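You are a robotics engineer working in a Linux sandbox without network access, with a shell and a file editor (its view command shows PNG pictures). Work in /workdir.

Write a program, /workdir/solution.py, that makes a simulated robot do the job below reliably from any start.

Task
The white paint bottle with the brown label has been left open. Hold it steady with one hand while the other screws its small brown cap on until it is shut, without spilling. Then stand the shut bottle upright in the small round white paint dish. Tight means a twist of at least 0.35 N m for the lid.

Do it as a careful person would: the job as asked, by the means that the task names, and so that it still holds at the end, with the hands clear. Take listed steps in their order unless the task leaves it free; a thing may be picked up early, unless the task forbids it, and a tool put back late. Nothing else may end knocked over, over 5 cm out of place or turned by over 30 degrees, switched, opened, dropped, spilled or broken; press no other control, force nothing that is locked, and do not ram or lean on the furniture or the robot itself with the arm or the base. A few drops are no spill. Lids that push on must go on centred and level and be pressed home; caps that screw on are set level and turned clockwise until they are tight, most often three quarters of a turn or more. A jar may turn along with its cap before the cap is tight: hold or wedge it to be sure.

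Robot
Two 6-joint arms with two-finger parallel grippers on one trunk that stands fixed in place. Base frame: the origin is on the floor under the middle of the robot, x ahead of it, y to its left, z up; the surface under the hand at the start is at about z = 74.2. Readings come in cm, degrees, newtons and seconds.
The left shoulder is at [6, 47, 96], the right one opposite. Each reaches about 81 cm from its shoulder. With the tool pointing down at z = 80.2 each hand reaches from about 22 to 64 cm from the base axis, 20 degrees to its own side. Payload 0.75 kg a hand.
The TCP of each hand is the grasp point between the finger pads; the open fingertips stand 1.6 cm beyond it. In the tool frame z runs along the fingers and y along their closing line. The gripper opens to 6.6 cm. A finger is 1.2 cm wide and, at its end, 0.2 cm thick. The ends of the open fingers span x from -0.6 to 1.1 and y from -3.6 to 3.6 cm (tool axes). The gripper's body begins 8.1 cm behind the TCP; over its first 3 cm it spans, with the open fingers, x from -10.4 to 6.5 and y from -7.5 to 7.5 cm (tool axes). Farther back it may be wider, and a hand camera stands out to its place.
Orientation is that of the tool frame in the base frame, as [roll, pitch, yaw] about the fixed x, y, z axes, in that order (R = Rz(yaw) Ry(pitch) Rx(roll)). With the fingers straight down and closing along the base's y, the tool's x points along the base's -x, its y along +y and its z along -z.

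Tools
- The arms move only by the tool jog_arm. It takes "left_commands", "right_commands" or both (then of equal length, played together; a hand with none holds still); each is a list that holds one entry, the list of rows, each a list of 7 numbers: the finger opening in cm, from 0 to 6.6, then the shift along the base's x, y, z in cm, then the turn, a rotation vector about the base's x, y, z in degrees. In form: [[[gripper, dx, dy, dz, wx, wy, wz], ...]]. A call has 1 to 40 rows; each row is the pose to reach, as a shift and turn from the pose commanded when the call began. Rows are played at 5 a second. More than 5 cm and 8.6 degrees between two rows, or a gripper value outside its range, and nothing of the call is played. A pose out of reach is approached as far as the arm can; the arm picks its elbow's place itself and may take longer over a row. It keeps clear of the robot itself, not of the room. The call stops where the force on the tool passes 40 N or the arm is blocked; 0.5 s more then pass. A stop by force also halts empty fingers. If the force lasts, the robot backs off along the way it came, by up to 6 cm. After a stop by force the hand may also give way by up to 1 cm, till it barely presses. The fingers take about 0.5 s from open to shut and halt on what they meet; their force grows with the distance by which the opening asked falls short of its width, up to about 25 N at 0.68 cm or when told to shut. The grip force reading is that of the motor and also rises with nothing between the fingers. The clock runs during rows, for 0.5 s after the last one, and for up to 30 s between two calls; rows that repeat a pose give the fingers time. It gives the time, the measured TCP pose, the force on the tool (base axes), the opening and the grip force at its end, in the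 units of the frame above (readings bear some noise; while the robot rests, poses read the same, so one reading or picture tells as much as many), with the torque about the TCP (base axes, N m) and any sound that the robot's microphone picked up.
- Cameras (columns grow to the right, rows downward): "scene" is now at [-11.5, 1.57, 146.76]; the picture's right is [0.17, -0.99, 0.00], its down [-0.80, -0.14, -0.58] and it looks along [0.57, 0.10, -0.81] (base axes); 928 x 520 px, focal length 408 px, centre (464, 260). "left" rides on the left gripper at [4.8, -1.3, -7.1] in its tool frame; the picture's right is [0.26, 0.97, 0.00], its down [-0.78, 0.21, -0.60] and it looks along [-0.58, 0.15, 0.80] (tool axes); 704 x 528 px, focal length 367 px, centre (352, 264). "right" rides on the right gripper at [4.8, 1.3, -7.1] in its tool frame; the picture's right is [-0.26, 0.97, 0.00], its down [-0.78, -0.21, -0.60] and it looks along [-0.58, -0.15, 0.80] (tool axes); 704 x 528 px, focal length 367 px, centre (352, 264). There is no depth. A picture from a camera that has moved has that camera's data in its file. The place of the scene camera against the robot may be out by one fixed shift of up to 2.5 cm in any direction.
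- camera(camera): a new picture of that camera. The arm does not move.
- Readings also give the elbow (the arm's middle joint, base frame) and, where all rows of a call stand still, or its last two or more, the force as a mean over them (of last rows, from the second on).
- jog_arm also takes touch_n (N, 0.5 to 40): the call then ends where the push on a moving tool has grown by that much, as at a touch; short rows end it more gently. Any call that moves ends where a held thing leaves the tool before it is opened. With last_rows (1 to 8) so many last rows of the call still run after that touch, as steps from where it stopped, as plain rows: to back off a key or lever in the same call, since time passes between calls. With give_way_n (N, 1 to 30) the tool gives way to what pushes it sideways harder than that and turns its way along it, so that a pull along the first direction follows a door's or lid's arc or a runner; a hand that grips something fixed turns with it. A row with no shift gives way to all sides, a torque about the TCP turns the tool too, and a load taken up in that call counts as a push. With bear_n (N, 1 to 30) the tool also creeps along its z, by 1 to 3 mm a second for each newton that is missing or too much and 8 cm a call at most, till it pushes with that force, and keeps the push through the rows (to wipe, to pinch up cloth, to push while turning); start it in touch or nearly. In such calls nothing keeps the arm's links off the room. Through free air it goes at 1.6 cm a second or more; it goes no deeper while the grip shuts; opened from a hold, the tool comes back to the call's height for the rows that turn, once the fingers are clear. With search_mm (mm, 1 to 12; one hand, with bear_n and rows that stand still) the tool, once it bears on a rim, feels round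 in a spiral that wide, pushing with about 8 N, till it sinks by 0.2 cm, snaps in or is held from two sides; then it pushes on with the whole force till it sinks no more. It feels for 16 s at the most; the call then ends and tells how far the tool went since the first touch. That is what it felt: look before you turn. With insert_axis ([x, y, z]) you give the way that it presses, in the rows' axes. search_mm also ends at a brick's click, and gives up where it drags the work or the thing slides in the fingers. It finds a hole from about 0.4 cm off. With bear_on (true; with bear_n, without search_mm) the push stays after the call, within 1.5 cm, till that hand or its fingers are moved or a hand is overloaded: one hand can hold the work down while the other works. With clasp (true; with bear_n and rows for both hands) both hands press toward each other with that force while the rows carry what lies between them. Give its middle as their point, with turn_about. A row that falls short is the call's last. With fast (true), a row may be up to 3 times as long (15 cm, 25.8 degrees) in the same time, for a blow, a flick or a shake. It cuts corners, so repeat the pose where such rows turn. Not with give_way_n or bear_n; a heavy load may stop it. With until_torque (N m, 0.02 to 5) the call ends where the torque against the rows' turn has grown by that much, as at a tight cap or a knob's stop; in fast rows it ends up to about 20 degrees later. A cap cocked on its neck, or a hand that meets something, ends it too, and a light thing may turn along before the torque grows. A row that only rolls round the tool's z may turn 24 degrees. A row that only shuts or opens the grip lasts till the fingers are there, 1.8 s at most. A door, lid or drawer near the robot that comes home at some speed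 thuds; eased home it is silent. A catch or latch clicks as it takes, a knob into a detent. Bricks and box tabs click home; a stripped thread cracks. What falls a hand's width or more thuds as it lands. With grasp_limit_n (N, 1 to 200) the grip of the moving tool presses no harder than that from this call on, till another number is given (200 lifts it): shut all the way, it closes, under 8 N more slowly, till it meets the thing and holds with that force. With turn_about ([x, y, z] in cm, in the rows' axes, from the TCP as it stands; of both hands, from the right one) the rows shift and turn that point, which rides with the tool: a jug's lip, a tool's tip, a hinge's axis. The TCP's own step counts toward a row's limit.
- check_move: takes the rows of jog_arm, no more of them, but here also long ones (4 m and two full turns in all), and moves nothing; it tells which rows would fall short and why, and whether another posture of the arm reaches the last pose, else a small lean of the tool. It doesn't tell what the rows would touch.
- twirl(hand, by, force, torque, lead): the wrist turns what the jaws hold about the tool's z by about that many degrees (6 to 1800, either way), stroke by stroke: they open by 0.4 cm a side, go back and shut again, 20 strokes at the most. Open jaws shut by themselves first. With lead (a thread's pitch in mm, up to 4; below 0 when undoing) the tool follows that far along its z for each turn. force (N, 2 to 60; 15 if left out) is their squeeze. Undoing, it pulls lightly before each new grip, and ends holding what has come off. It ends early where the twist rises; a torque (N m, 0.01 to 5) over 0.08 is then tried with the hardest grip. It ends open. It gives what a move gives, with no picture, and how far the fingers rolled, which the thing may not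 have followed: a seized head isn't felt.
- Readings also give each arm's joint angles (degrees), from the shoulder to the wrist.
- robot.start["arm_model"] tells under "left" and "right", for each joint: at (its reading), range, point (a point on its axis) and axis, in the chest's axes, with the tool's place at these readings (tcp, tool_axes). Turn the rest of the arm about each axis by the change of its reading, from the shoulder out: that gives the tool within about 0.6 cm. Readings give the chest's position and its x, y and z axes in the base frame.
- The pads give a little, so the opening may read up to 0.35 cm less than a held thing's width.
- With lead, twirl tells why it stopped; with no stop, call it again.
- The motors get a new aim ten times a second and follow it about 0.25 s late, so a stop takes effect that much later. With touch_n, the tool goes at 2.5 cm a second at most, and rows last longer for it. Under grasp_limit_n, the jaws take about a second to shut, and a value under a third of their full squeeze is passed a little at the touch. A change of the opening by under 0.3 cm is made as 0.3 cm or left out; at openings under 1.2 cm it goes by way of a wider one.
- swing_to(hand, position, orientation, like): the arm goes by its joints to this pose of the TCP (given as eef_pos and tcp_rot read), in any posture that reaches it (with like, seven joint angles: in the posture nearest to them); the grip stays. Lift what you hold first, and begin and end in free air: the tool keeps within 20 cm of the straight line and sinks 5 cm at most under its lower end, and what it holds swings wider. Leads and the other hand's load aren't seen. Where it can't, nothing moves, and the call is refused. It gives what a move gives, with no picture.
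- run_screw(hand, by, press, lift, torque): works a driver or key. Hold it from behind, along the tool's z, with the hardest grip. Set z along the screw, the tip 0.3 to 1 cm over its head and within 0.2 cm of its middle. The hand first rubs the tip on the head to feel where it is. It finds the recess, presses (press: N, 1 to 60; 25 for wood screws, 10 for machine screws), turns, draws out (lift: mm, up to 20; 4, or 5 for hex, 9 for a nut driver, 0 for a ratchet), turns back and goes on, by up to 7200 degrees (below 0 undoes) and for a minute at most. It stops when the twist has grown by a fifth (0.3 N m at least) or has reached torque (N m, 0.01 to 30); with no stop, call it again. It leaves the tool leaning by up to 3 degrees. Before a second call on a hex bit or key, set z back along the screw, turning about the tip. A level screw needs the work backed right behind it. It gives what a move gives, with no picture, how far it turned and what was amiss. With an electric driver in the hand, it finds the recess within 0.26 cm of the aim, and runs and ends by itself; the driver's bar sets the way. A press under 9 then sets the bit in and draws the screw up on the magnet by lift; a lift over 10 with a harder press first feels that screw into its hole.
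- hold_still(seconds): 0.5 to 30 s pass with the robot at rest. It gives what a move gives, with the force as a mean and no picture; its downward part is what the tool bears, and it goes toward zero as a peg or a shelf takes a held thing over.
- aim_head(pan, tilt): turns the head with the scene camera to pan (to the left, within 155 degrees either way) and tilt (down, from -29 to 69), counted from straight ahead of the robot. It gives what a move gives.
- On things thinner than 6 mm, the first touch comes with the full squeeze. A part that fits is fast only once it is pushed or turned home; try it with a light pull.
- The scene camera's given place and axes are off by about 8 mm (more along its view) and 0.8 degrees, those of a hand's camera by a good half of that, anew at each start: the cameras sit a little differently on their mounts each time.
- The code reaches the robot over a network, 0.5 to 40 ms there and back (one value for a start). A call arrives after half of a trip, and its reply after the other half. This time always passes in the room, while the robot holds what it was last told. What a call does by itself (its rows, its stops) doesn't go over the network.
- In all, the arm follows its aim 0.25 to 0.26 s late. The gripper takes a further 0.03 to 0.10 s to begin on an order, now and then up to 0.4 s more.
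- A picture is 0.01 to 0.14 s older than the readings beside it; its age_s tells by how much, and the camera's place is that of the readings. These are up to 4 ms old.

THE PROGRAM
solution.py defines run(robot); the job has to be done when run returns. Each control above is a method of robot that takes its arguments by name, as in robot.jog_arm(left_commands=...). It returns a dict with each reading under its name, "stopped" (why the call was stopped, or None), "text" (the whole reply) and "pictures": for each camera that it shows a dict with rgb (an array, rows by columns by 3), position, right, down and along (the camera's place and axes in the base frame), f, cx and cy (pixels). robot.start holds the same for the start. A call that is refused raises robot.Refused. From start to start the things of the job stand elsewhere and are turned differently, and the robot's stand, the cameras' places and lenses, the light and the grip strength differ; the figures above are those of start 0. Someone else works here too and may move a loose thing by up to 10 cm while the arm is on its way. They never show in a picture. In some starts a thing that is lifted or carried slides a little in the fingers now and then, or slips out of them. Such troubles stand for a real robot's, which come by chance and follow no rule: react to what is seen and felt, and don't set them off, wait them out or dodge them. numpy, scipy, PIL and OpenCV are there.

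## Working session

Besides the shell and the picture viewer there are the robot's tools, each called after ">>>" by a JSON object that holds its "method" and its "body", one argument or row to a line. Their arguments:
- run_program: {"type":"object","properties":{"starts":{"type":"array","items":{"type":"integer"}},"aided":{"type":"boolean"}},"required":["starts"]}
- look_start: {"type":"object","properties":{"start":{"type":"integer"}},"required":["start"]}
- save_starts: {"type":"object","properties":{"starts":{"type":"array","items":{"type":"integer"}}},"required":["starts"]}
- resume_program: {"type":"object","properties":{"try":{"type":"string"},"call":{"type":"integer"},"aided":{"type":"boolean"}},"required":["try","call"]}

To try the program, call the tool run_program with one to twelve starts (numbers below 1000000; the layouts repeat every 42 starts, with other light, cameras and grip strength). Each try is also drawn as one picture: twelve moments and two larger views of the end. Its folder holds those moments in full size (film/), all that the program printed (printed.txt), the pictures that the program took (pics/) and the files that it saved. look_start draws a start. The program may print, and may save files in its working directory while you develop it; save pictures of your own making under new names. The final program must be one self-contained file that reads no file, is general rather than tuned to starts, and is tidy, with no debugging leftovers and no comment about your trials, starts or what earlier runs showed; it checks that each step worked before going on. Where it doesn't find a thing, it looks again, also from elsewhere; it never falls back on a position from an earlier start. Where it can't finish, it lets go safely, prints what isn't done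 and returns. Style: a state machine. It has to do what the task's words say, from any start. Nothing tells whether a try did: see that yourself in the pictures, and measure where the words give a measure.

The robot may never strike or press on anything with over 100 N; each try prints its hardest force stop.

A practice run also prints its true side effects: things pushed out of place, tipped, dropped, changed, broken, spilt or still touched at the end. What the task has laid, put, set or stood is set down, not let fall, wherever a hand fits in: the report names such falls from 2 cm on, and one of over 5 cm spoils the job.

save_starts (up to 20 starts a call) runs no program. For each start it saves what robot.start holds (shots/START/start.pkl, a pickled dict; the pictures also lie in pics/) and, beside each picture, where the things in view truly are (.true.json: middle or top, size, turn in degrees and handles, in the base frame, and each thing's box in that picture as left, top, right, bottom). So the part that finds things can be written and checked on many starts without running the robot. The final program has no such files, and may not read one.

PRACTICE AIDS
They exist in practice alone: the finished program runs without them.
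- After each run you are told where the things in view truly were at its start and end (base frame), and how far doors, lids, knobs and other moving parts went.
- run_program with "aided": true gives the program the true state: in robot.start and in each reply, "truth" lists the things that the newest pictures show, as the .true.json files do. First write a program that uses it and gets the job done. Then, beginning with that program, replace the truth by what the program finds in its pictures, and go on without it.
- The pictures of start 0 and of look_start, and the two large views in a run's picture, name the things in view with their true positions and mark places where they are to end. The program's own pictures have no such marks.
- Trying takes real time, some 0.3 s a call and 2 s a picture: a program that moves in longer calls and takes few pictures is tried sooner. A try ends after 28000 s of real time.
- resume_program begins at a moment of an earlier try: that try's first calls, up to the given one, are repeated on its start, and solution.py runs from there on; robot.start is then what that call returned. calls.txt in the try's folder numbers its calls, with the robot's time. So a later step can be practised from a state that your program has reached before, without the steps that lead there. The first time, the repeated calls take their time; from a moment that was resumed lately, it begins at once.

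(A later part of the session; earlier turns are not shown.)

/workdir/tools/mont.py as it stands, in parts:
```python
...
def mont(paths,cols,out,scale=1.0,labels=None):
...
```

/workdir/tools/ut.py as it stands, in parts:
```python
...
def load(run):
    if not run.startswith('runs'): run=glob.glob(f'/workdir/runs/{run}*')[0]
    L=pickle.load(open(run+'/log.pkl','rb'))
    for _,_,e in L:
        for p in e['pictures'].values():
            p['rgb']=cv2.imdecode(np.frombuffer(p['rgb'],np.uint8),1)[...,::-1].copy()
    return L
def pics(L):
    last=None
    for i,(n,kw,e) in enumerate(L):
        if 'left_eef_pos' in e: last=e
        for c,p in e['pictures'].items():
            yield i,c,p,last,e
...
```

View /workdir/view/a.png

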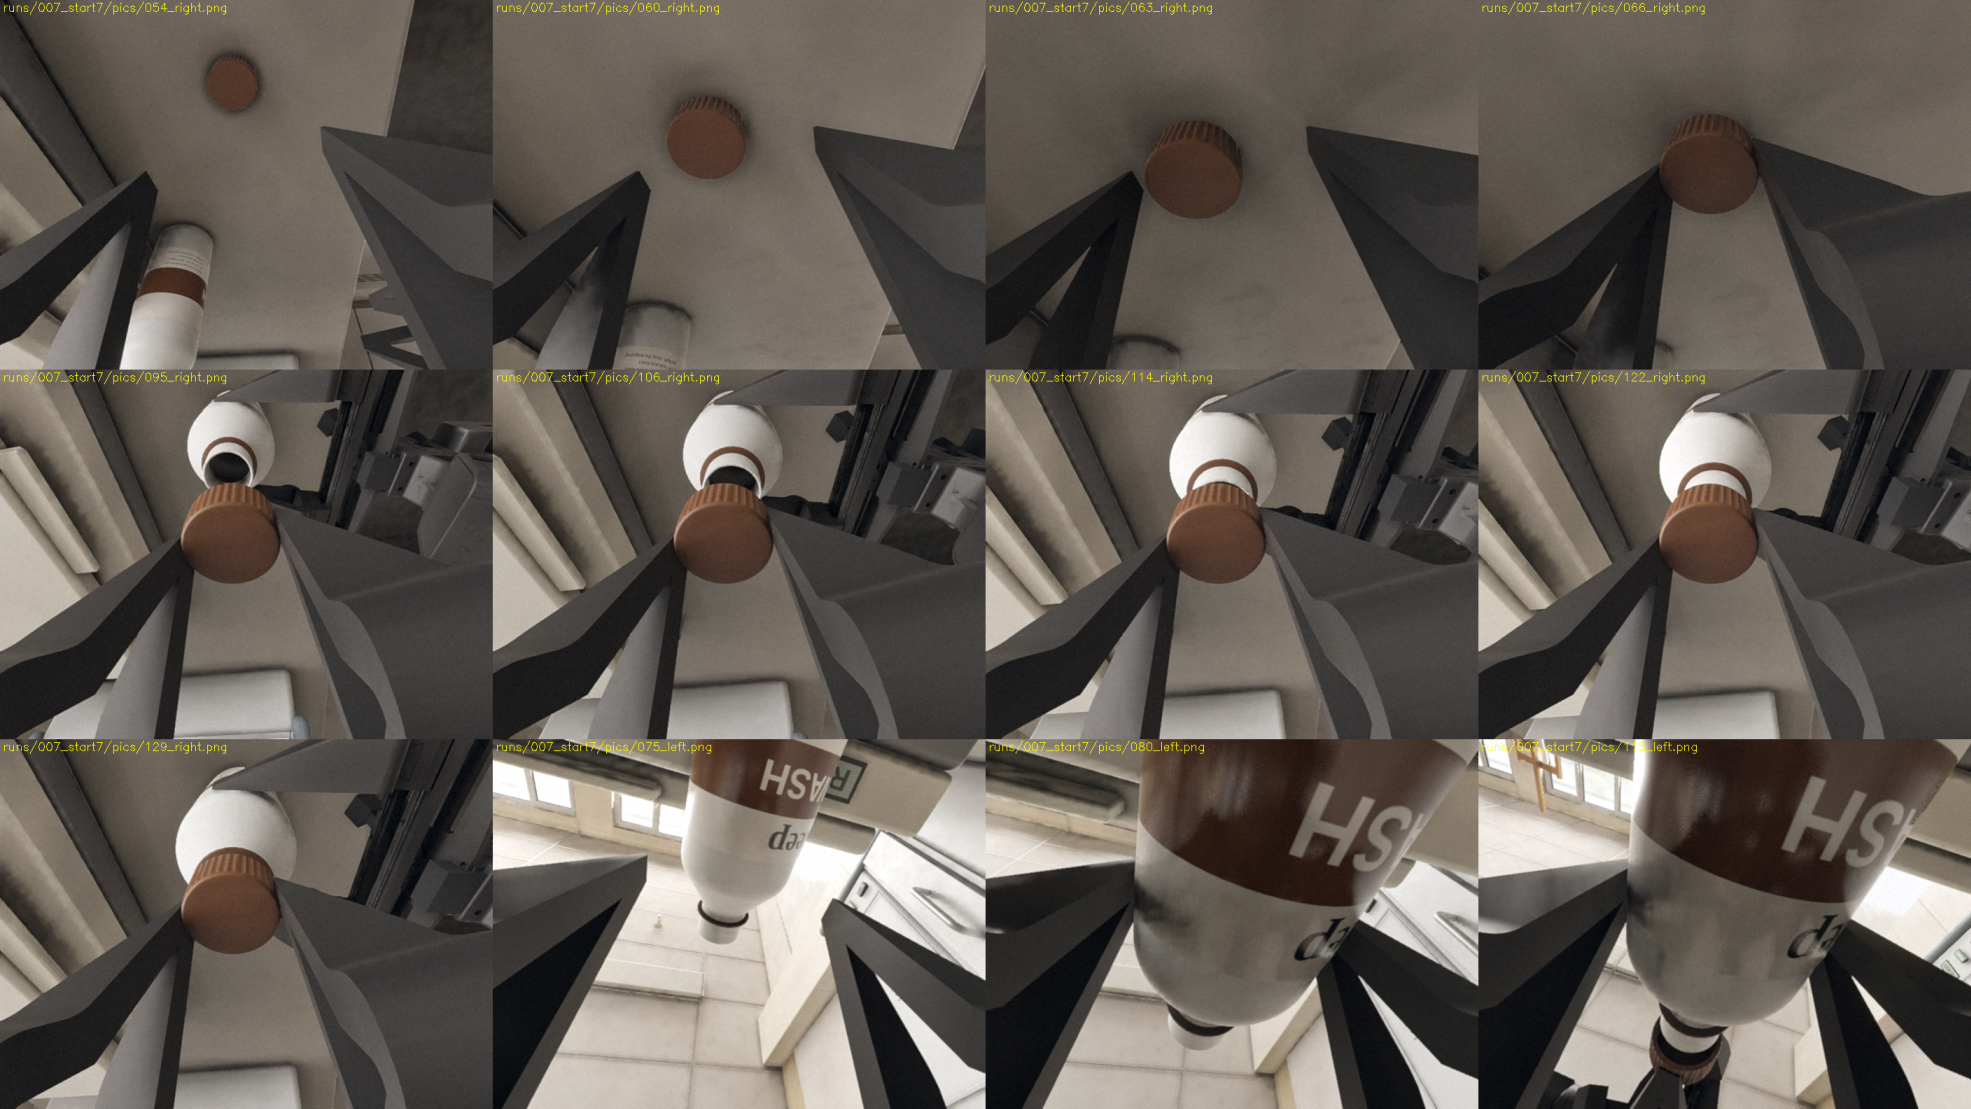

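```bash
cd /workdir; ls; ls dev tools runs; cat dev/lib0.py; cat dev/arm0.py
```

```text
__pycache__
dev
pics
runs
shots
solution.py
start0
tools
view
dev:
arm0.py
e1.py
e2.py
e3.py
e4.py
e5.py
e6.py
lib0.py

runs:
004_start1
005_start1
006_start1
007_start7
008_start7
009_start7
010_start7
011_start7
012_start7

tools:
mk.sh
mont.py
plot.py
summ.py
t1.py
t2.py
t3.py
t4.py
top.py
ut.py
import pickle, time
import numpy as np
import cv2
from scipy.spatial.transform import Rotation as Rot

UP = np.array([0., 0., 1.])
SHOULDER = {'left': np.array([6., 47., 96.]), 'right': np.array([6., -47., 96.])}
def unit(v):
    v = np.asarray(v, float); return v / np.linalg.norm(v)
def rpy(R): return Rot.from_matrix(R).as_euler('xyz', degrees=True)
def from_rpy(a): return Rot.from_euler('xyz', a, degrees=True).as_matrix()
def rotv(w): return Rot.from_rotvec(np.asarray(w, float), degrees=True).as_matrix()
def logR(R): return Rot.from_matrix(R).as_rotvec(degrees=True)
def tool_axes(heading, pitch, roll=0.):
    """heading: deg of the fingers' way; pitch: deg below level (90 = down)"""
    h, p = np.radians([heading, pitch])
    z = np.array([np.cos(h) * np.cos(p), np.sin(h) * np.cos(p), -np.sin(p)])
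    y = np.array([-np.sin(h), np.cos(h), 0.])
    return np.column_stack([np.cross(y, z), y, z]) @ rotv([0, 0, roll])
def bearing(hand, p):
    d = np.asarray(p[:2]) - SHOULDER[hand][:2]
    return np.degrees(np.arctan2(d[1], d[0]))

class Dev:
    def __init__(s, robot):
        s.r = robot; s.last = robot.start; s.log = []
        s.grip = {h: (robot.start[h + "_finger_gap"] if robot.start[h + "_grip_force"] < 5 else 0.) for h in SHOULDER}
        s.truth = {}
        s.note('start', {}, robot.start)
    def note(s, name, kw, rep):
        for t in rep.get('truth', []) or []:
            if isinstance(t, dict): s.truth[t['name']] = t
        e = {k: v for k, v in rep.items() if k != 'pictures'}
        e['pictures'] = {c: dict(p) for c, p in (rep.get('pictures') or {}).items()}
        s.log.append((name, kw, e))
    def call(s, name, **kw):
        rep = getattr(s.r, name)(**kw)
        s.note(name, kw, rep)
        if 'left_eef_pos' in rep: s.last = rep
        return rep
    def save(s):
        for _, _, e in s.log:
            for p in e['pictures'].values():
                if not isinstance(p['rgb'], bytes): p['rgb'] = cv2.imencode('.png', p['rgb'][..., ::-1])[1].tobytes()
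        pickle.dump(s.log, open('log.pkl', 'wb'))
    def pose(s, h):
        return np.array(s.last[h + '_eef_pos']), from_rpy(s.last[h + '_tcp_rot'])
    def show(s, h, tag=''):
        l = s.last
        print(tag, 't%.1f' % l['clock'], h[0], l[h + '_eef_pos'], l[h + '_tcp_rot'], 'F', l[h + '_force'], 'T', l[h + '_torque'], 'gap', l[h + '_finger_gap'], l[h + '_grip_force'], 'q', l[h + '_joint angles'], l.get('stopped'))
    def jog(s, h, d=(0, 0, 0), w=(0, 0, 0), grip=None, step=2., turn=6., hold=0, **kw):
        if grip is not None: s.grip[h] = grip
        d = np.array(d, float); w = np.array(w, float)
        n = int(max(1, np.ceil(np.linalg.norm(d) / step), np.ceil(np.linalg.norm(w) / turn)))
        n = min(n, 40 - hold)
        rows = [[s.grip[h], *(d * k / n), *(w * k / n)] for k in list(range(1, n + 1)) + [n] * hold]
        return s.call('jog_arm', **{h + '_commands': [[[float(x) for x in r] for r in rows]]}, **kw)
    def goto(s, h, p, R=None, it=1, **kw):
        for _ in range(it):
            p0, R0 = s.pose(h)
            rep = s.jog(h, np.array(p) - p0, logR(R @ R0.T) if R is not None else (0, 0, 0), **kw)
        return rep
    def swing(s, h, p, R, like=None):
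        kw = dict(hand=h, position=[float(x) for x in p], orientation=[float(x) for x in rpy(R)])
        if like is not None: kw['like'] = [float(x) for x in like]
        return s.call('swing_to', **kw)
    def cam(s, c):
        return s.call('camera', camera=c)['pictures'][c]
import warnings; warnings.filterwarnings('ignore')
from scipy.optimize import least_squares
np.set_printoptions(precision=2, suppress=True, linewidth=200)
def camR(p):
    R=np.column_stack([p['right'],p['down'],p['along']]); u,_,v=np.linalg.svd(R); return u@v
def manhattan(p,yaw=45.):
    g=cv2.cvtColor(np.ascontiguousarray(p['rgb']),cv2.COLOR_RGB2GRAY)
    S=cv2.createLineSegmentDetector().detect(g)[0][:,0]
    Ln=np.hypot(S[:,0]-S[:,2],S[:,1]-S[:,3]); S=S[Ln>22]; Ln=Ln[Ln>22]
    c=np.array([p['cx']-.5,p['cy']-.5])
    a=np.c_[(S[:,:2]-c)/p['f'],np.ones(len(S))]; b=np.c_[(S[:,2:]-c)/p['f'],np.ones(len(S))]
    n=np.cross(a,b); n/=np.linalg.norm(n,axis=1)[:,None]
    R=camR(p); n=n@R.T
    D=rotv([0,0,yaw])
    g=np.arange(-7,7.1,1.0); W=np.stack(np.meshgrid(g,g,g),-1).reshape(-1,3)
    Rs=Rot.from_rotvec(W,degrees=True).as_matrix()
    e=np.abs(np.einsum('wij,nj,ik->wnk',Rs,n,D,optimize=True)).min(2)
    sc=(np.exp(-(e/np.radians(.7))**2)*np.minimum(Ln,120)).sum(1); w=W[sc.argmax()]
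    for s in (.7,.4,.25):
        f=lambda w:(lambda E:E[np.arange(len(E)),np.abs(E).argmin(1)])(np.degrees(n@rotv(w).T@D))*np.minimum(Ln,120)/60
        w=least_squares(f,w,loss='arctan',f_scale=s).x
    return w
def tool_err(D, h):
    p = D.cam(h); w = manhattan(p); e = D.pose(h)[1].T @ w
    print('err', h, e); return rotv(e)
def tr(D, n): return np.array(D.truth[n]['centre'])
def tshow(D, tag=''):
    print(tag, *[(n[:5], D.truth[n]['centre'], D.truth[n]['yaw'], D.truth[n]['tilt']) for n in ('sepia wash bottle', 'lid')])
def run(robot):
    D = Dev(robot)
    try:
        body(D)
    finally:
        D.save()
def heading_vec(hd): return np.array([np.cos(np.radians(hd)), np.sin(np.radians(hd)), 0])
class Kin:
    J = [0, 1, 3, 4, 5, 6]
    def __init__(s, start, h):
        m = start['arm_model'][h]
        s.at = np.array(m['at'])[s.J]; s.rng = np.array(m['range'])[s.J]
        s.pt = np.array(m['point'])[s.J] + start['chest position']; s.ax = np.array([unit(m['axis'][j]) for j in s.J])
        s.p0 = np.array(m['tcp']) + start['chest position']
        u, _, v = np.linalg.svd(np.array(m['tool_axes']).T); s.R0 = u @ v
    def fk(s, q, jac=False):
        R = np.eye(3); t = np.zeros(3); A = []; P = []
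        for a, p, d in zip(s.ax, s.pt, np.asarray(q) - s.at):
            A.append(R @ a); P.append(R @ p + t)
            Q = rotv(a * d); t = t + R @ (p - Q @ p); R = R @ Q
        p = R @ s.p0 + t
        if jac:
            A = np.array(A); return p, R @ s.R0, np.vstack([np.cross(A, p - np.array(P)).T * np.pi / 180, A.T])
        return p, R @ s.R0
    def ik(s, p, R, q):
        q = np.array(q, float)
        for _ in range(30):
            p1, R1, J = s.fk(q, True); e = np.r_[p - p1, logR(R @ R1.T)]
            if np.abs(e).max() < 1e-4: break
            q += np.clip(np.linalg.solve(J.T @ J + 1e-5 * np.eye(6), J.T @ e), -10, 10)
        return q
class Arm:
    def __init__(s, D, h):
        s.D = D; s.h = h; s.K = Kin(D.r.start, h); s.E = np.eye(3)
        s.aim = None
        s.lo = np.array([-.22, .1, .1, -.15, -.55, -.25]); s.hi = np.array([.25, 2.4, 1.15, .15, .03, .25])
        s.verbose = True
    def q(s):
        q0 = np.array(s.D.last[s.h + '_joint angles'])[s.K.J]; p, R = s.D.pose(s.h)
        p1, R1, J = s.K.fk(q0, True)
        W = np.array([5, 5, 5, .7, .7, .7])
        A = np.vstack([J * W[:, None], np.eye(6)]); e = np.r_[np.r_[p - p1, logR(R @ R1.T)] * W, np.zeros(6)]
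        return q0 + np.linalg.lstsq(A, e, rcond=None)[0]
    def pose(s):
        p, R = s.K.fk(s.q()); return p, R @ s.E
    def swing(s, p, R):
        s.D.swing(s.h, p, R @ s.E.T); s.aim = s.K.ik(np.array(p, float), R @ s.E.T, s.q())
    def play(s, qs, grip=None, **kw):
        if grip is not None: s.D.grip[s.h] = grip
        for i in range(0, len(qs), 40):
            p0, R0 = s.K.fk(s.aim); rows = []
            for q in qs[i:i + 40]:
                p, R = s.K.fk(q); rows.append([float(x) for x in (s.D.grip[s.h], *(p - p0), *logR(R @ R0.T))])
            rep = s.D.call('jog_arm', **{s.h + '_commands': [rows]}, **kw); s.aim = q
            if rep['stopped']: print('STOP', rep['stopped']); break
        return rep
    def follow(s, path, learn=True, **kw):
        q0 = s.q(); off = np.clip(q0 - s.aim, s.lo, s.hi); out = []; prev = q0; way = np.zeros(6); mid = (s.lo + s.hi) / 2
        for q in path:
            d = q - prev; mv = np.abs(d) > .015
            way = np.where(mv, np.sign(d), way); prev = np.where(mv, q, prev)
            off = np.where(way > 0, s.lo, np.where(way < 0, s.hi, mid))
            out.append(q - off)
        last = out[-1]
        rep = s.play(out + [last] * 2 + [path[-1] - mid], **kw)
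        q1 = s.q(); err = q1 - path[-1]
        if learn:
            moved = (q1 - q0) * way > .03
            e = q1 - last
            short = (way != 0) & (err * way < -.03)
            upd = moved | short | (np.abs(path[-1] - q0) > 1)
            s.lo = np.where(upd & (way > 0), e, s.lo); s.hi = np.where(upd & (way < 0), e, s.hi)
            s.hi = np.where(way > 0, np.maximum(s.hi, s.lo + .1), s.hi); s.lo = np.minimum(s.lo, s.hi - .1)
        if s.verbose: print('  %s t%.0f' % (s.h[0], s.D.last['clock']), 'mv', path[-1] - q0, 'err', err, 'dp', s.K.fk(q1)[0] - s.K.fk(path[-1])[0], 'lo', s.lo, 'hi', s.hi)
        return rep
    def line(s, p, R=None, step=2., **kw):
        q = s.q(); p0, R0 = s.pose()
        R = R0 if R is None else R
        w = logR(R @ R0.T); n = int(max(1, np.ceil(np.linalg.norm(p - p0) / step), np.ceil(np.linalg.norm(w) / 4)))
        path = []
        for k in range(1, n + 1):
            q = s.K.ik(p0 + (p - p0) * k / n, rotv(w * k / n) @ R0 @ s.E.T, q); path.append(q)
        return s.follow(path, **kw)
    def reach(s, p, R=None, tol=.08, n=4, **kw):
        p = np.array(p, float); R = s.pose()[1] if R is None else R
        for k in range(n):
            s.line(p, R, **kw)
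            if np.linalg.norm(s.pose()[0] - p) < tol: break
    def joint_move(s, q1):
        q0 = s.q(); n = int(np.ceil(np.abs(q1 - q0).max() / 2.5))
        return s.follow([q0 + (q1 - q0) * k / n for k in range(1, n + 1)])
    def grip(s, g, **kw):
        return s.play([s.aim] * 4, grip=g, **kw)
```

```bash
cd /workdir; cat dev/e4.py; cat dev/e5.py; cat tools/ut.py; cat tools/mont.py; cat tools/top.py; cat tools/summ.py; cat tools/mk.sh
```

```text
B = 'sepia wash bottle'
def body(D):
    L, Rt = Arm(D, 'left'), Arm(D, 'right')
    L.E = tool_err(D, 'left'); Rt.E = tool_err(D, 'right')
    b = tr(D, B); c = tr(D, 'lid'); H = np.array([39., -6, 75.])
    Rt.swing((30, -35, 105), tool_axes(bearing('right', (30, -35)), 90))
    R = tool_axes(bearing('left', c), 55); z = R[:, 2]
    L.swing(c - 12 * z + [0, 0, 14], R)
    L.reach(c - 8 * z, R); L.E = tool_err(D, 'left')
    L.reach(c - 3 * z, R); D.cam('left')
    L.reach(c - .8 * z + [0, 0, .3], R, step=.7); D.cam('left'); tshow(D)
    L.grip(0); D.show('left'); tshow(D)
    g = L.pose()[0] - tr(D, 'lid')
    L.reach(L.pose()[0] + [0, 0, 1.5], R, n=1); R2 = tool_axes(bearing('left', H), 55)
    L.reach(H + g + [0, 0, 1.5], R2); tshow(D)
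    L.reach(H + g, R2, n=2, step=.5); tshow(D); L.grip(5.5); tshow(D)
    L.reach(H - 10 * R2[:, 2], R2, n=1, grip=6.6)
    hd = bearing('left', b); u = heading_vec(hd); Rb = tool_axes(hd, 0)
    p = b - 18 * u; p[2] = 97
    L.reach(np.array([32, 14, 97.]), tool_axes(bearing('left', (32, 14)), 55), n=1)
    q = L.q(); q[3] = 0; q[5] = 0; L.joint_move(q)
    q1 = L.K.ik(p, Rb, [hd * -1, 20, 120, 0, -50, 0]); print('q1', q1); L.joint_move(q1); D.show('left')
    p[2] = 84.5; L.reach(p, Rb); L.E = tool_err(D, 'left')
    # right picks the cap
    Rr = tool_axes(bearing('right', H), 90); H = tr(D, 'lid')
    Rt.reach(H + [0, 0, 25], Rr, n=1); Rt.reach(H + [0, 0, 12], Rr); Rt.E = tool_err(D, 'right')
    Rt.reach(H + [0, 0, 4], Rr); D.cam('right')
    Rt.reach(H + [0, 0, 1.2], Rr, step=.7); D.cam('right'); D.show('right')
    Rt.grip(0); D.show('right'); tshow(D); D.cam('right')
    Rt.reach(H + [0, 0, 27], Rr, n=1); tshow(D); Rt.reach(np.array([32, -22, 102.]), tool_axes(bearing('right', (32, -22)), 90), n=1)
    for back in (7, 0):
        p = b - back * u; p[2] = 84.5; L.reach(p, Rb, step=1); D.cam('left'); tshow(D)
    L.grip(0); D.show('left'); tshow(D); D.cam('left')
    L.reach(L.pose()[0] + [0, 0, 1.2], Rb, step=.5); tshow(D)
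    W = np.array([40., -5, 85.7]); Rw = tool_axes(bearing('left', W), 0)
    L.reach(W, Rw, step=1); tshow(D)
    L.reach(W - [0, 0, 1.2], Rw, step=.4, n=2); tshow(D); D.show('left')
    Rr = tool_axes(bearing('right', W), 90)
    Rt.reach(W + [0, 0, 13], Rr); D.cam('right'); D.cam('scene')
    for hgt in (3, 1.5, .5):
        for k in range(2):
            Rt.reach(Rt.pose()[0] + tr(D, B) + [0, 0, 9.2 + hgt] - tr(D, 'lid'), Rr, tol=.04); tshow(D)
        D.cam('right'); D.cam('left')
    for k in range(4):
        Rt.line(Rt.pose()[0] - [0, 0, .4], Rr, step=.2, learn=False); tshow(D); D.show('right')
    D.cam('right'); D.cam('left'); D.cam('scene')
B = 'sepia wash bottle'
def body(D):
    def sh(tag):
        l = D.last; print(tag, 't%.0f' % l['clock'], l['right_eef_pos'], l['right_joint angles'][6], 'F', l['right_force'], 'T', l['right_torque'], l['right_finger_gap'], l['left_torque'], l['stopped'], end=' '); tshow(D)
    def roll(a, dz=0, **kw):
        z = D.pose('right')[1][:, 2]
        return D.jog('right', (0, 0, dz), z * a, turn=8, **kw)
    for k in range(4):
        for j in range(4):
            r = roll(35, -.03, until_torque=.5); sh('turn')
            if r['stopped']: break
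        D.cam('left')
        if r['stopped']: print(r['text'][-300:]); break
        D.jog('right', grip=4.2, hold=2); sh('open')
        r = roll(-D.last['right_joint angles'][6]); sh('back'); print(r["right joints allow a turn about the tool's z of"])
        D.jog('right', grip=0, hold=3); sh('shut')
    for j in range(5):
        r = roll(5); sh('more')
    D.cam('right'); D.cam('left')
import pickle,cv2,numpy as np,sys,glob
from scipy.spatial.transform import Rotation as Rot
from scipy.optimize import least_squares
from mont import mont
np.set_printoptions(precision=2,suppress=True,linewidth=200)
def load(run):
    if not run.startswith('runs'): run=glob.glob(f'/workdir/runs/{run}*')[0]
    L=pickle.load(open(run+'/log.pkl','rb'))
    for _,_,e in L:
        for p in e['pictures'].values():
            p['rgb']=cv2.imdecode(np.frombuffer(p['rgb'],np.uint8),1)[...,::-1].copy()
    return L
def pics(L):
    last=None
    for i,(n,kw,e) in enumerate(L):
        if 'left_eef_pos' in e: last=e
        for c,p in e['pictures'].items():
            yield i,c,p,last,e
def rotv(w): return Rot.from_rotvec(np.asarray(w,float),degrees=True).as_matrix()
def logR(R): return Rot.from_matrix(R).as_rotvec(degrees=True)
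def from_rpy(a): return Rot.from_euler('xyz', a, degrees=True).as_matrix()
def camR(p):
    R=np.column_stack([p['right'],p['down'],p['along']]); u,_,v=np.linalg.svd(R); return u@v
def manhattan(p,yaw=45.,draw=False):
    g=cv2.cvtColor(p['rgb'],cv2.COLOR_RGB2GRAY)
    S=cv2.createLineSegmentDetector().detect(g)[0][:,0]
    Ln=np.hypot(S[:,0]-S[:,2],S[:,1]-S[:,3]); S=S[Ln>22]; Ln=Ln[Ln>22]
    c=np.array([p['cx']-.5,p['cy']-.5])
    a=np.c_[(S[:,:2]-c)/p['f'],np.ones(len(S))]; b=np.c_[(S[:,2:]-c)/p['f'],np.ones(len(S))]
    n=np.cross(a,b); n/=np.linalg.norm(n,axis=1)[:,None]
    R=camR(p); n=n@R.T
    D=rotv([0,0,yaw])
    g=np.arange(-7,7.1,1.0); W=np.stack(np.meshgrid(g,g,g),-1).reshape(-1,3)
    Rs=Rot.from_rotvec(W,degrees=True).as_matrix()
    e=np.abs(np.einsum('wij,nj,ik->wnk',Rs,n,D,optimize=True)).min(2)
    sc=(np.exp(-(e/np.radians(.7))**2)*np.minimum(Ln,120)).sum(1); w=W[sc.argmax()]
    for s in (.7,.4,.25):
        f=lambda w:(lambda E:E[np.arange(len(E)),np.abs(E).argmin(1)])(np.degrees(n@rotv(w).T@D))*np.minimum(Ln,120)/60
        w=least_squares(f,w,loss='arctan',f_scale=s).x
    E=np.degrees(n@rotv(w).T@D); k=np.abs(E).argmin(1); ok=np.abs(E).min(1)<.5
    if draw:
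        im=p['rgb'][...,::-1].copy()
        for s,kk,o in zip(S,k,ok): cv2.line(im,tuple(s[:2].astype(int)),tuple(s[2:].astype(int)),[(0,0,255),(0,255,0),(255,0,0)][kk] if o else (0,255,255),1)
        return w,[int(Ln[ok&(k==j)].sum()) for j in range(3)],im
    return w,[int(Ln[ok&(k==j)].sum()) for j in range(3)]
import cv2,sys,numpy as np
def mont(paths,cols,out,scale=1.0,labels=None):
    ims=[cv2.imread(p) if isinstance(p,str) else p for p in paths]
    h=max(i.shape[0] for i in ims); w=max(i.shape[1] for i in ims)
    rows=(len(ims)+cols-1)//cols
    M=np.zeros((rows*h,cols*w,3),np.uint8)
    for k,im in enumerate(ims):
        im=im.copy()
        lab=labels[k] if labels else (paths[k] if isinstance(paths[k],str) else str(k))
        cv2.putText(im,lab[-40:],(4,16),0,0.55,(0,255,255),1)
        M[(k//cols)*h:(k//cols)*h+im.shape[0],(k%cols)*w:(k%cols)*w+im.shape[1]]=im
    if scale!=1: M=cv2.resize(M,None,fx=scale,fy=scale,interpolation=cv2.INTER_AREA)
    cv2.imwrite(out,M)
if __name__=='__main__':
    mont(sys.argv[4:],int(sys.argv[1]),sys.argv[3],float(sys.argv[2]))
import pickle,json,sys,cv2,numpy as np
sys.path.insert(0,'tools')
from mont import mont
def top(p,z=74.2,x0=10,x1=95,y0=-50,y1=45,s=7):
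    xs=x1-np.arange(int((x1-x0)*s))/s; ys=y1-np.arange(int((y1-y0)*s))/s
    X,Y=np.meshgrid(xs,ys,indexing='ij')
    P=np.stack([X,Y,np.full_like(X,z)],-1)-p['position']
    d=P@p['along']
    u=p['cx']+p['f']*(P@p['right'])/d; v=p['cy']+p['f']*(P@p['down'])/d
    im=cv2.remap(p['rgb'][...,::-1].copy(),u.astype('f4'),v.astype('f4'),cv2.INTER_CUBIC)
    f=lambda x,y:(int((y1-y)*s),int((x1-x)*s))
    for x in range(x0,x1,10): cv2.line(im,f(x,y0),f(x,y1),(0,90,0),1); cv2.putText(im,str(x),f(x,y1-1),0,.4,(0,255,0))
    for y in range(y0,y1,10): cv2.line(im,f(x0,y),f(x1,y),(0,90,0),1); cv2.putText(im,str(y),f(x0+1,y),0,.4,(0,255,0))
    cv2.circle(im,f(6,-47),int(56*s),(0,0,255),1); cv2.circle(im,f(6,47),int(60*s),(255,0,0),1);cv2.circle(im,f(6,47),int(77*s),(255,0,0),1)
    return im,f
if __name__=='__main__':
    ims=[]
    for s in sys.argv[1:]:
        d=pickle.load(open(f'shots/{s}/start.pkl','rb'))
        im,f=top(d['pictures']['scene'])
        for t in json.load(open(f'shots/{s}/pics/000_scene.true.json'))['things']:
            if 'size' in t: cv2.circle(im,f(*t['centre'][:2]),int(t['size'][0]/2*7),(255,0,255),1)
        ims.append(im)
    mont(ims,3,'view/a.png',1.0,sys.argv[1:])
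import pickle,json,glob,sys,os
import numpy as np
for s in range(46):
    if not os.path.exists(f'shots/{s}'): continue
    d=pickle.load(open(f'shots/{s}/start.pkl','rb'))
    th={}
    for c in ['scene','left','right']:
        for t in json.load(open(f'shots/{s}/pics/000_{c}.true.json'))['things']:
            th.setdefault(t['name'],t); th[t['name']].setdefault('cams',[]).append(c[0])
    print(s,'L',d['left_eef_pos'],'R',d['right_eef_pos'],'head',d['head pan, tilt'],'ch',d['chest position'])
    for n,t in th.items():
        print('    ',n,t['centre'],t.get('size'),t.get('yaw'),t.get('tilt'),t.get('foot_top_z'),''.join(t['cams']))
#!/bin/bash
cd /workdir; cat "$@" > solution.py; python3 -m py_compile solution.py
```

```bash
cd /workdir; python3 - <<'E'
import pickle,json,glob,sys,os
import numpy as np
for s in range(42):
    d=pickle.load(open(f'shots/{s}/start.pkl','rb'))
    th={}
    for c in ['scene','left','right']:
        for t in json.load(open(f'shots/{s}/pics/000_{c}.true.json'))['things']:
            th.setdefault(t['name'],t); th[t['name']].setdefault('cams',[]).append(c[0])
    o=f"{s:2d} L{d['left_eef_pos']} R{d['right_eef_pos']} "
    for n,k in (('sepia wash bottle','B'),('lid','C'),('paint dish','D')):
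        if n in th:
            c=np.array(th[n]['centre'][:2]); o+=f"{k}({c[0]:.0f},{c[1]:.0f}) l{np.hypot(*(c-[6,47])):.0f} r{np.hypot(*(c-[6,-47])):.0f} {''.join(th[n]['cams'])} | "
        else: o+=k+' none | '
    print(o)
E
cat shots/7/pics/000_scene.true.json | head -c 2500
```

```text
 0 L[29.98, 18.89, 108.41] R[34.55, -7.76, 101.5] B(48,8) l58 r69 slr | C(58,13) l62 r79 slr | D(28,-11) l62 r42 slr | 
 1 L[34.2, 9.29, 101.42] R[34.28, -24.02, 108.23] B(44,-7) l66 r55 slr | C(54,9) l61 r74 slr | D(30,-14) l65 r41 slr | 
 2 L[33.56, 11.34, 104.26] R[32.47, -14.05, 101.63] B(48,-2) l64 r62 slr | C(51,6) l61 r69 slr | D(36,-15) l69 r43 slr | 
 3 L[27.71, 8.57, 108.92] R[32.17, -14.79, 101.59] B(38,-0) l57 r57 slr | C(54,9) l61 r74 slr | D(29,-19) l70 r37 slr | 
 4 L[34.42, 8.26, 101.54] R[40.81, -22.19, 101.55] B(48,-5) l67 r59 slr | C(51,6) l61 r69 slr | D(25,-15) l65 r37 slr | 
 5 L[33.79, 10.56, 101.5] R[32.54, -14.03, 101.62] B(53,2) l65 r68 slr | C(40,2) l57 r60 slr | D(24,-8) l58 r43 slr | 
 6 L[26.17, 12.58, 109.11] R[27.55, -9.14, 105.43] B(53,7) l62 r72 slr | C none | D(31,-8) l60 r47 slr | 
 7 L[27.64, 8.96, 105.26] R[31.45, -16.29, 105.35] B(57,-0) l70 r69 slr | C(54,9) l61 r74 slr | D(28,-14) l65 r39 slr | 
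 8 L[27.61, 8.95, 108.38] R[26.87, -10.92, 108.81] B(51,0) l65 r65 slr | C none | D(44,-17) l75 r48 slr | 
 9 L[33.7, 11.01, 101.6] R[30.72, -17.61, 108.17] B(55,3) l65 r70 slr | C(62,9) l67 r79 slr | D(37,-23) l77 r39 slr | 
10 L[31.27, 16.69, 108.05] R[27.49, -9.27, 106.38] B(49,14) l54 r75 slr | C(58,13) l62 r79 slr | D(39,-7) l64 r52 slr | 
11 L[33.6, 11.21, 101.55] R[31.05, -17.1, 107.78] B(38,0) l57 r57 slr | C(51,6) l61 r69 slr | D(33,-16) l68 r41 slr | 
12 L[35.19, 22.64, 107.11] R[27.37, -9.65, 106.28] B(53,5) l63 r71 slr | C(58,13) l62 r79 slr | D(36,0) l55 r56 slr | 
13 L[29.16, 20.22, 110.67] R[33.71, -10.68, 101.54] B(45,11) l54 r70 slr | C(54,9) l61 r74 slr | D(35,-11) l65 r46 slr | 
14 L[34.35, 8.63, 101.52] R[30.13, -18.62, 111.7] B(44,-5) l64 r57 slr | C(51,6) l61 r69 slr | D(36,-18) l72 r42 slr | 
15 L[26.78, 11.2, 108.42] R[33.28, -12.03, 104.0] B(50,-5) l68 r61 slr | C(54,9) l61 r74 slr | D(31,-6) l58 r48 slr | 
16 L[34.05, 24.3, 108.65] R[27.55, -8.99, 107.91] B(64,14) l67 r84 slr | C(54,9) l61 r74 slr | D(34,-5) l59 r50 slr | 
17 L[41.17, 24.14, 101.63] R[34.13, -9.35, 101.52] B(44,8) l54 r67 slr | C(51,6) l61 r69 slr | D(35,-8) l62 r49 slr | 
18 L[27.6, 9.06, 106.12] R[32.18, -14.75, 101.56] B(35,0) l55 r55 slr | C(54,9) l61 r74 slr | D(33,-18) l71 r39 slr | 
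19 L[37.49, 18.48, 101.57] R[33.83, -10.37, 101.55] B(64,12) l68 r83 slr | C(58,6) l66 r74 slr | D(47,-11) l71 r54 slr | 
20 L[34.9, 6.06, 101.5] R[33.94, -24.4, 109.19] B(34,-21) l73 r39 slr | C(54,9) l61 r74 slr | D(24,-12) l62 r40 slr | 
21 L[26.47, 11.95, 107.81] R[31.42, -16.45, 109.81] B(55,-2) l69 r66 slr | C(51,6) l61 r69 slr | D(40,-6) l63 r53 slr | 
22 L[32.01, 15.2, 106.02] R[31.72, -15.84, 109.0] B(45,1) l60 r62 slr | C(58,13) l62 r79 slr | D(27,-16) l66 r38 slr | 
23 L[30.22, 18.53, 112.37] R[34.14, -9.36, 101.52] B(61,4) l70 r75 slr | C(54,9) l61 r74 slr | D(40,-3) l60 r55 slr | 
24 L[37.28, 18.89, 101.58] R[33.95, -9.95, 101.53] B(60,3) l69 r73 slr | C(54,9) l61 r74 slr | D(40,-6) l63 r53 slr | 
25 L[35.29, 2.61, 101.36] R[31.58, -27.43, 111.23] B(39,-18) l73 r44 slr | C(51,6) l61 r69 slr | D(25,-24) l74 r30 slr | 
26 L[32.77, 13.5, 101.59] R[27.09, -10.43, 106.66] B(59,3) l69 r73 slr | C(51,6) l61 r69 slr | D(36,-12) l66 r47 slr | 
27 L[31.63, 16.09, 109.24] R[33.83, -10.4, 101.52] B(54,-1) l68 r66 slr | C(58,13) l62 r79 slr | D(38,-5) l61 r53 slr | 
28 L[28.87, 2.98, 107.07] R[41.5, -27.98, 101.61] B(45,-14) l72 r51 slr | C(51,6) l61 r69 slr | D(35,-21) l74 r39 slr | 
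29 L[28.99, -0.33, 101.4] R[37.67, -34.28, 107.31] B(40,-25) l80 r40 slr | C(54,2) l66 r69 slr | D(26,-19) l69 r35 slr | 
30 L[38.68, 24.8, 104.57] R[27.6, -8.94, 105.69] B(66,13) l69 r85 slr | C(54,9) l61 r74 slr | D(36,-7) l62 r50 slr | 
31 L[39.49, 28.78, 107.91] R[27.73, -8.56, 108.69] B(49,14) l54 r75 slr | C(58,13) l62 r79 slr | D(33,-16) l68 r41 slr | 
32 L[26.81, 11.08, 106.36] R[32.31, -14.44, 101.63] B(40,0) l58 r58 slr | C(54,9) l61 r74 slr | D(27,-8) l59 r44 slr | 
33 L[29.96, 18.97, 108.91] R[34.61, -7.48, 103.85] B(52,8) l60 r72 slr | C none | D(28,-8) l59 r44 slr | 
34 L[29.87, 19.08, 109.42] R[34.4, -8.13, 101.51] B(46,12) l53 r72 slr | C(58,13) l62 r79 slr | D(39,1) l56 r59 slr | 
35 L[28.41, 5.94, 105.21] R[29.51, -19.59, 111.6] B(44,-19) l77 r47 slr | C(62,9) l67 r79 slr | D(31,-15) l66 r41 slr | 
36 L[36.03, 21.32, 104.08] R[26.94, -10.73, 109.08] B(65,10) l69 r82 slr | C(58,6) l66 r74 slr | D(40,-3) l61 r56 slr | 
37 L[30.32, 18.34, 112.08] R[26.37, -12.1, 107.2] B(46,1) l61 r62 slr | C none | D(28,-10) l61 r43 slr | 
38 L[32.66, 13.75, 103.92] R[26.55, -11.7, 107.06] B(50,-0) l65 r64 slr | C(54,9) l61 r74 slr | D(34,-20) l72 r39 slr | 
39 L[26.48, 11.84, 107.49] R[36.01, -21.29, 101.66] B(54,-3) l70 r65 slr | C(54,9) l61 r74 slr | D(26,-13) l63 r40 slr | 
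40 L[32.95, 12.97, 101.54] R[32.27, -14.58, 101.64] B(50,-7) l69 r59 slr | C(58,13) l62 r79 slr | D(38,-13) l68 r47 slr | 
41 L[27.72, 8.59, 109.2] R[38.69, -25.77, 106.48] B(43,-8) l67 r53 slr | C none | D(36,-25) l77 r37 slr | 
{"time_s": 0.0, "things": [{"name": "sepia wash bottle", "centre": [57.1, -0.5, 82.6], "size": [6.2, 6.2, 16.8], "yaw": 149.0, "tilt": 0, "foot_top_z": [74.2, 91.0], "box": [418, 229, 441, 280]}, {"name": "paint dish", "centre": [28.1, -14.4, 75.4], "size": [10.0, 9.8, 2.3], "yaw": -162.0, "tilt": 0, "foot_top_z": [74.2, 76.5], "box": [474, 330, 514, 367]}, {"name": "flatbed scanner scan button", "centre": [40.4, -26.3, 83.5], "handles": [[40.4, -26.3, 83.7]], "moves": "slides", "axis": [0.0, 0.0, -1.0], "now": -0.0, "shut_open": [0.0, 0.2], "box": [524, 282, 537, 292]}, {"name": "lid", "centre": [54.4, 9.2, 75.0], "size": [3.4, 3.4, 1.6], "yaw": -45.0, "tilt": 0, "foot_top_z": [74.2, 75.8], "box": [394, 276, 406, 286]}, {"name": "scanner lid", "centre": [67.8, -28.2, 85.0], "handles": [[53.7, -14.1, 85.2]], "moves": "turns", "axis": [0.71, 0.71, 0.0], "pivot": [81.0, -41.4, 84.2], "now": -0.0, "shut_open": [0.0, 80.0], "box": [418, 168, 610, 292]}]}
```

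View /workdir/start0/pics/000_scene.png

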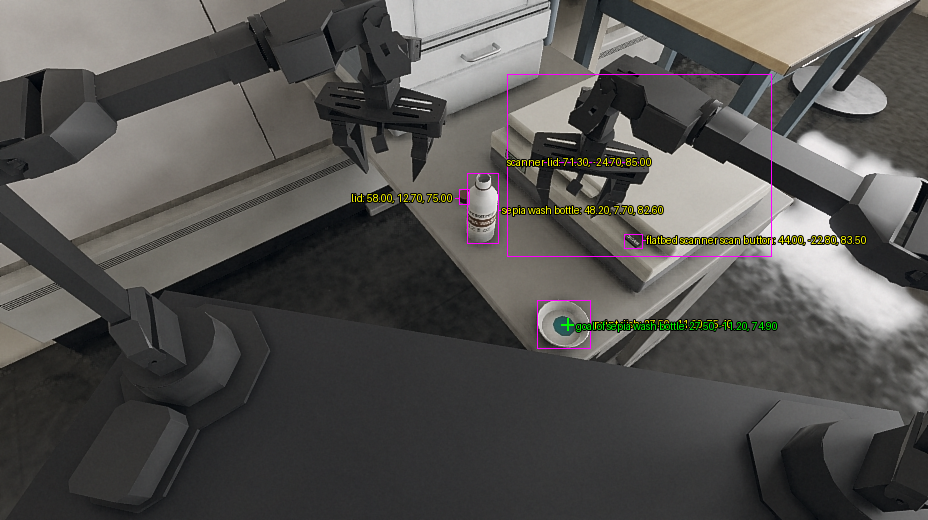

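```bash
cd /workdir; ls runs/007_start7/pics runs/006_start1/pics runs/005_start1/pics| grep png | tr '\n' ' '; python3 - <<'E'
import sys; sys.path.insert(0,'tools')
from ut import *
L=load('007')
ims=[];lab=[]
for i,c,p,last,e in pics(L):
    if c!='scene':
        ims.append(p['rgb'][...,::-1].copy()); lab.append(f"{i} {c} gap {last[c+'_finger_gap']}")
print(len(ims))
mont(ims[:20],5,'view/a.png',.55,lab)
E
```

```text
000_left.png 000_right.png 000_scene.png 001_left.png 002_right.png 008_left.png 011_left.png 014_left.png 017_left.png 019_left.png 024_left.png 025_scene.png 036_left.png 038_left.png 040_left.png 000_left.png 000_right.png 000_scene.png 000_left.png 000_right.png 000_scene.png 001_left.png 002_right.png 010_left.png 016_left.png 022_left.png 046_left.png 054_right.png 060_right.png 063_right.png 066_right.png 075_left.png 077_left.png 080_left.png 095_right.png 096_scene.png 106_right.png 107_left.png 114_right.png 115_left.png 122_right.png 123_left.png 129_right.png 130_left.png 131_scene.png 24
```

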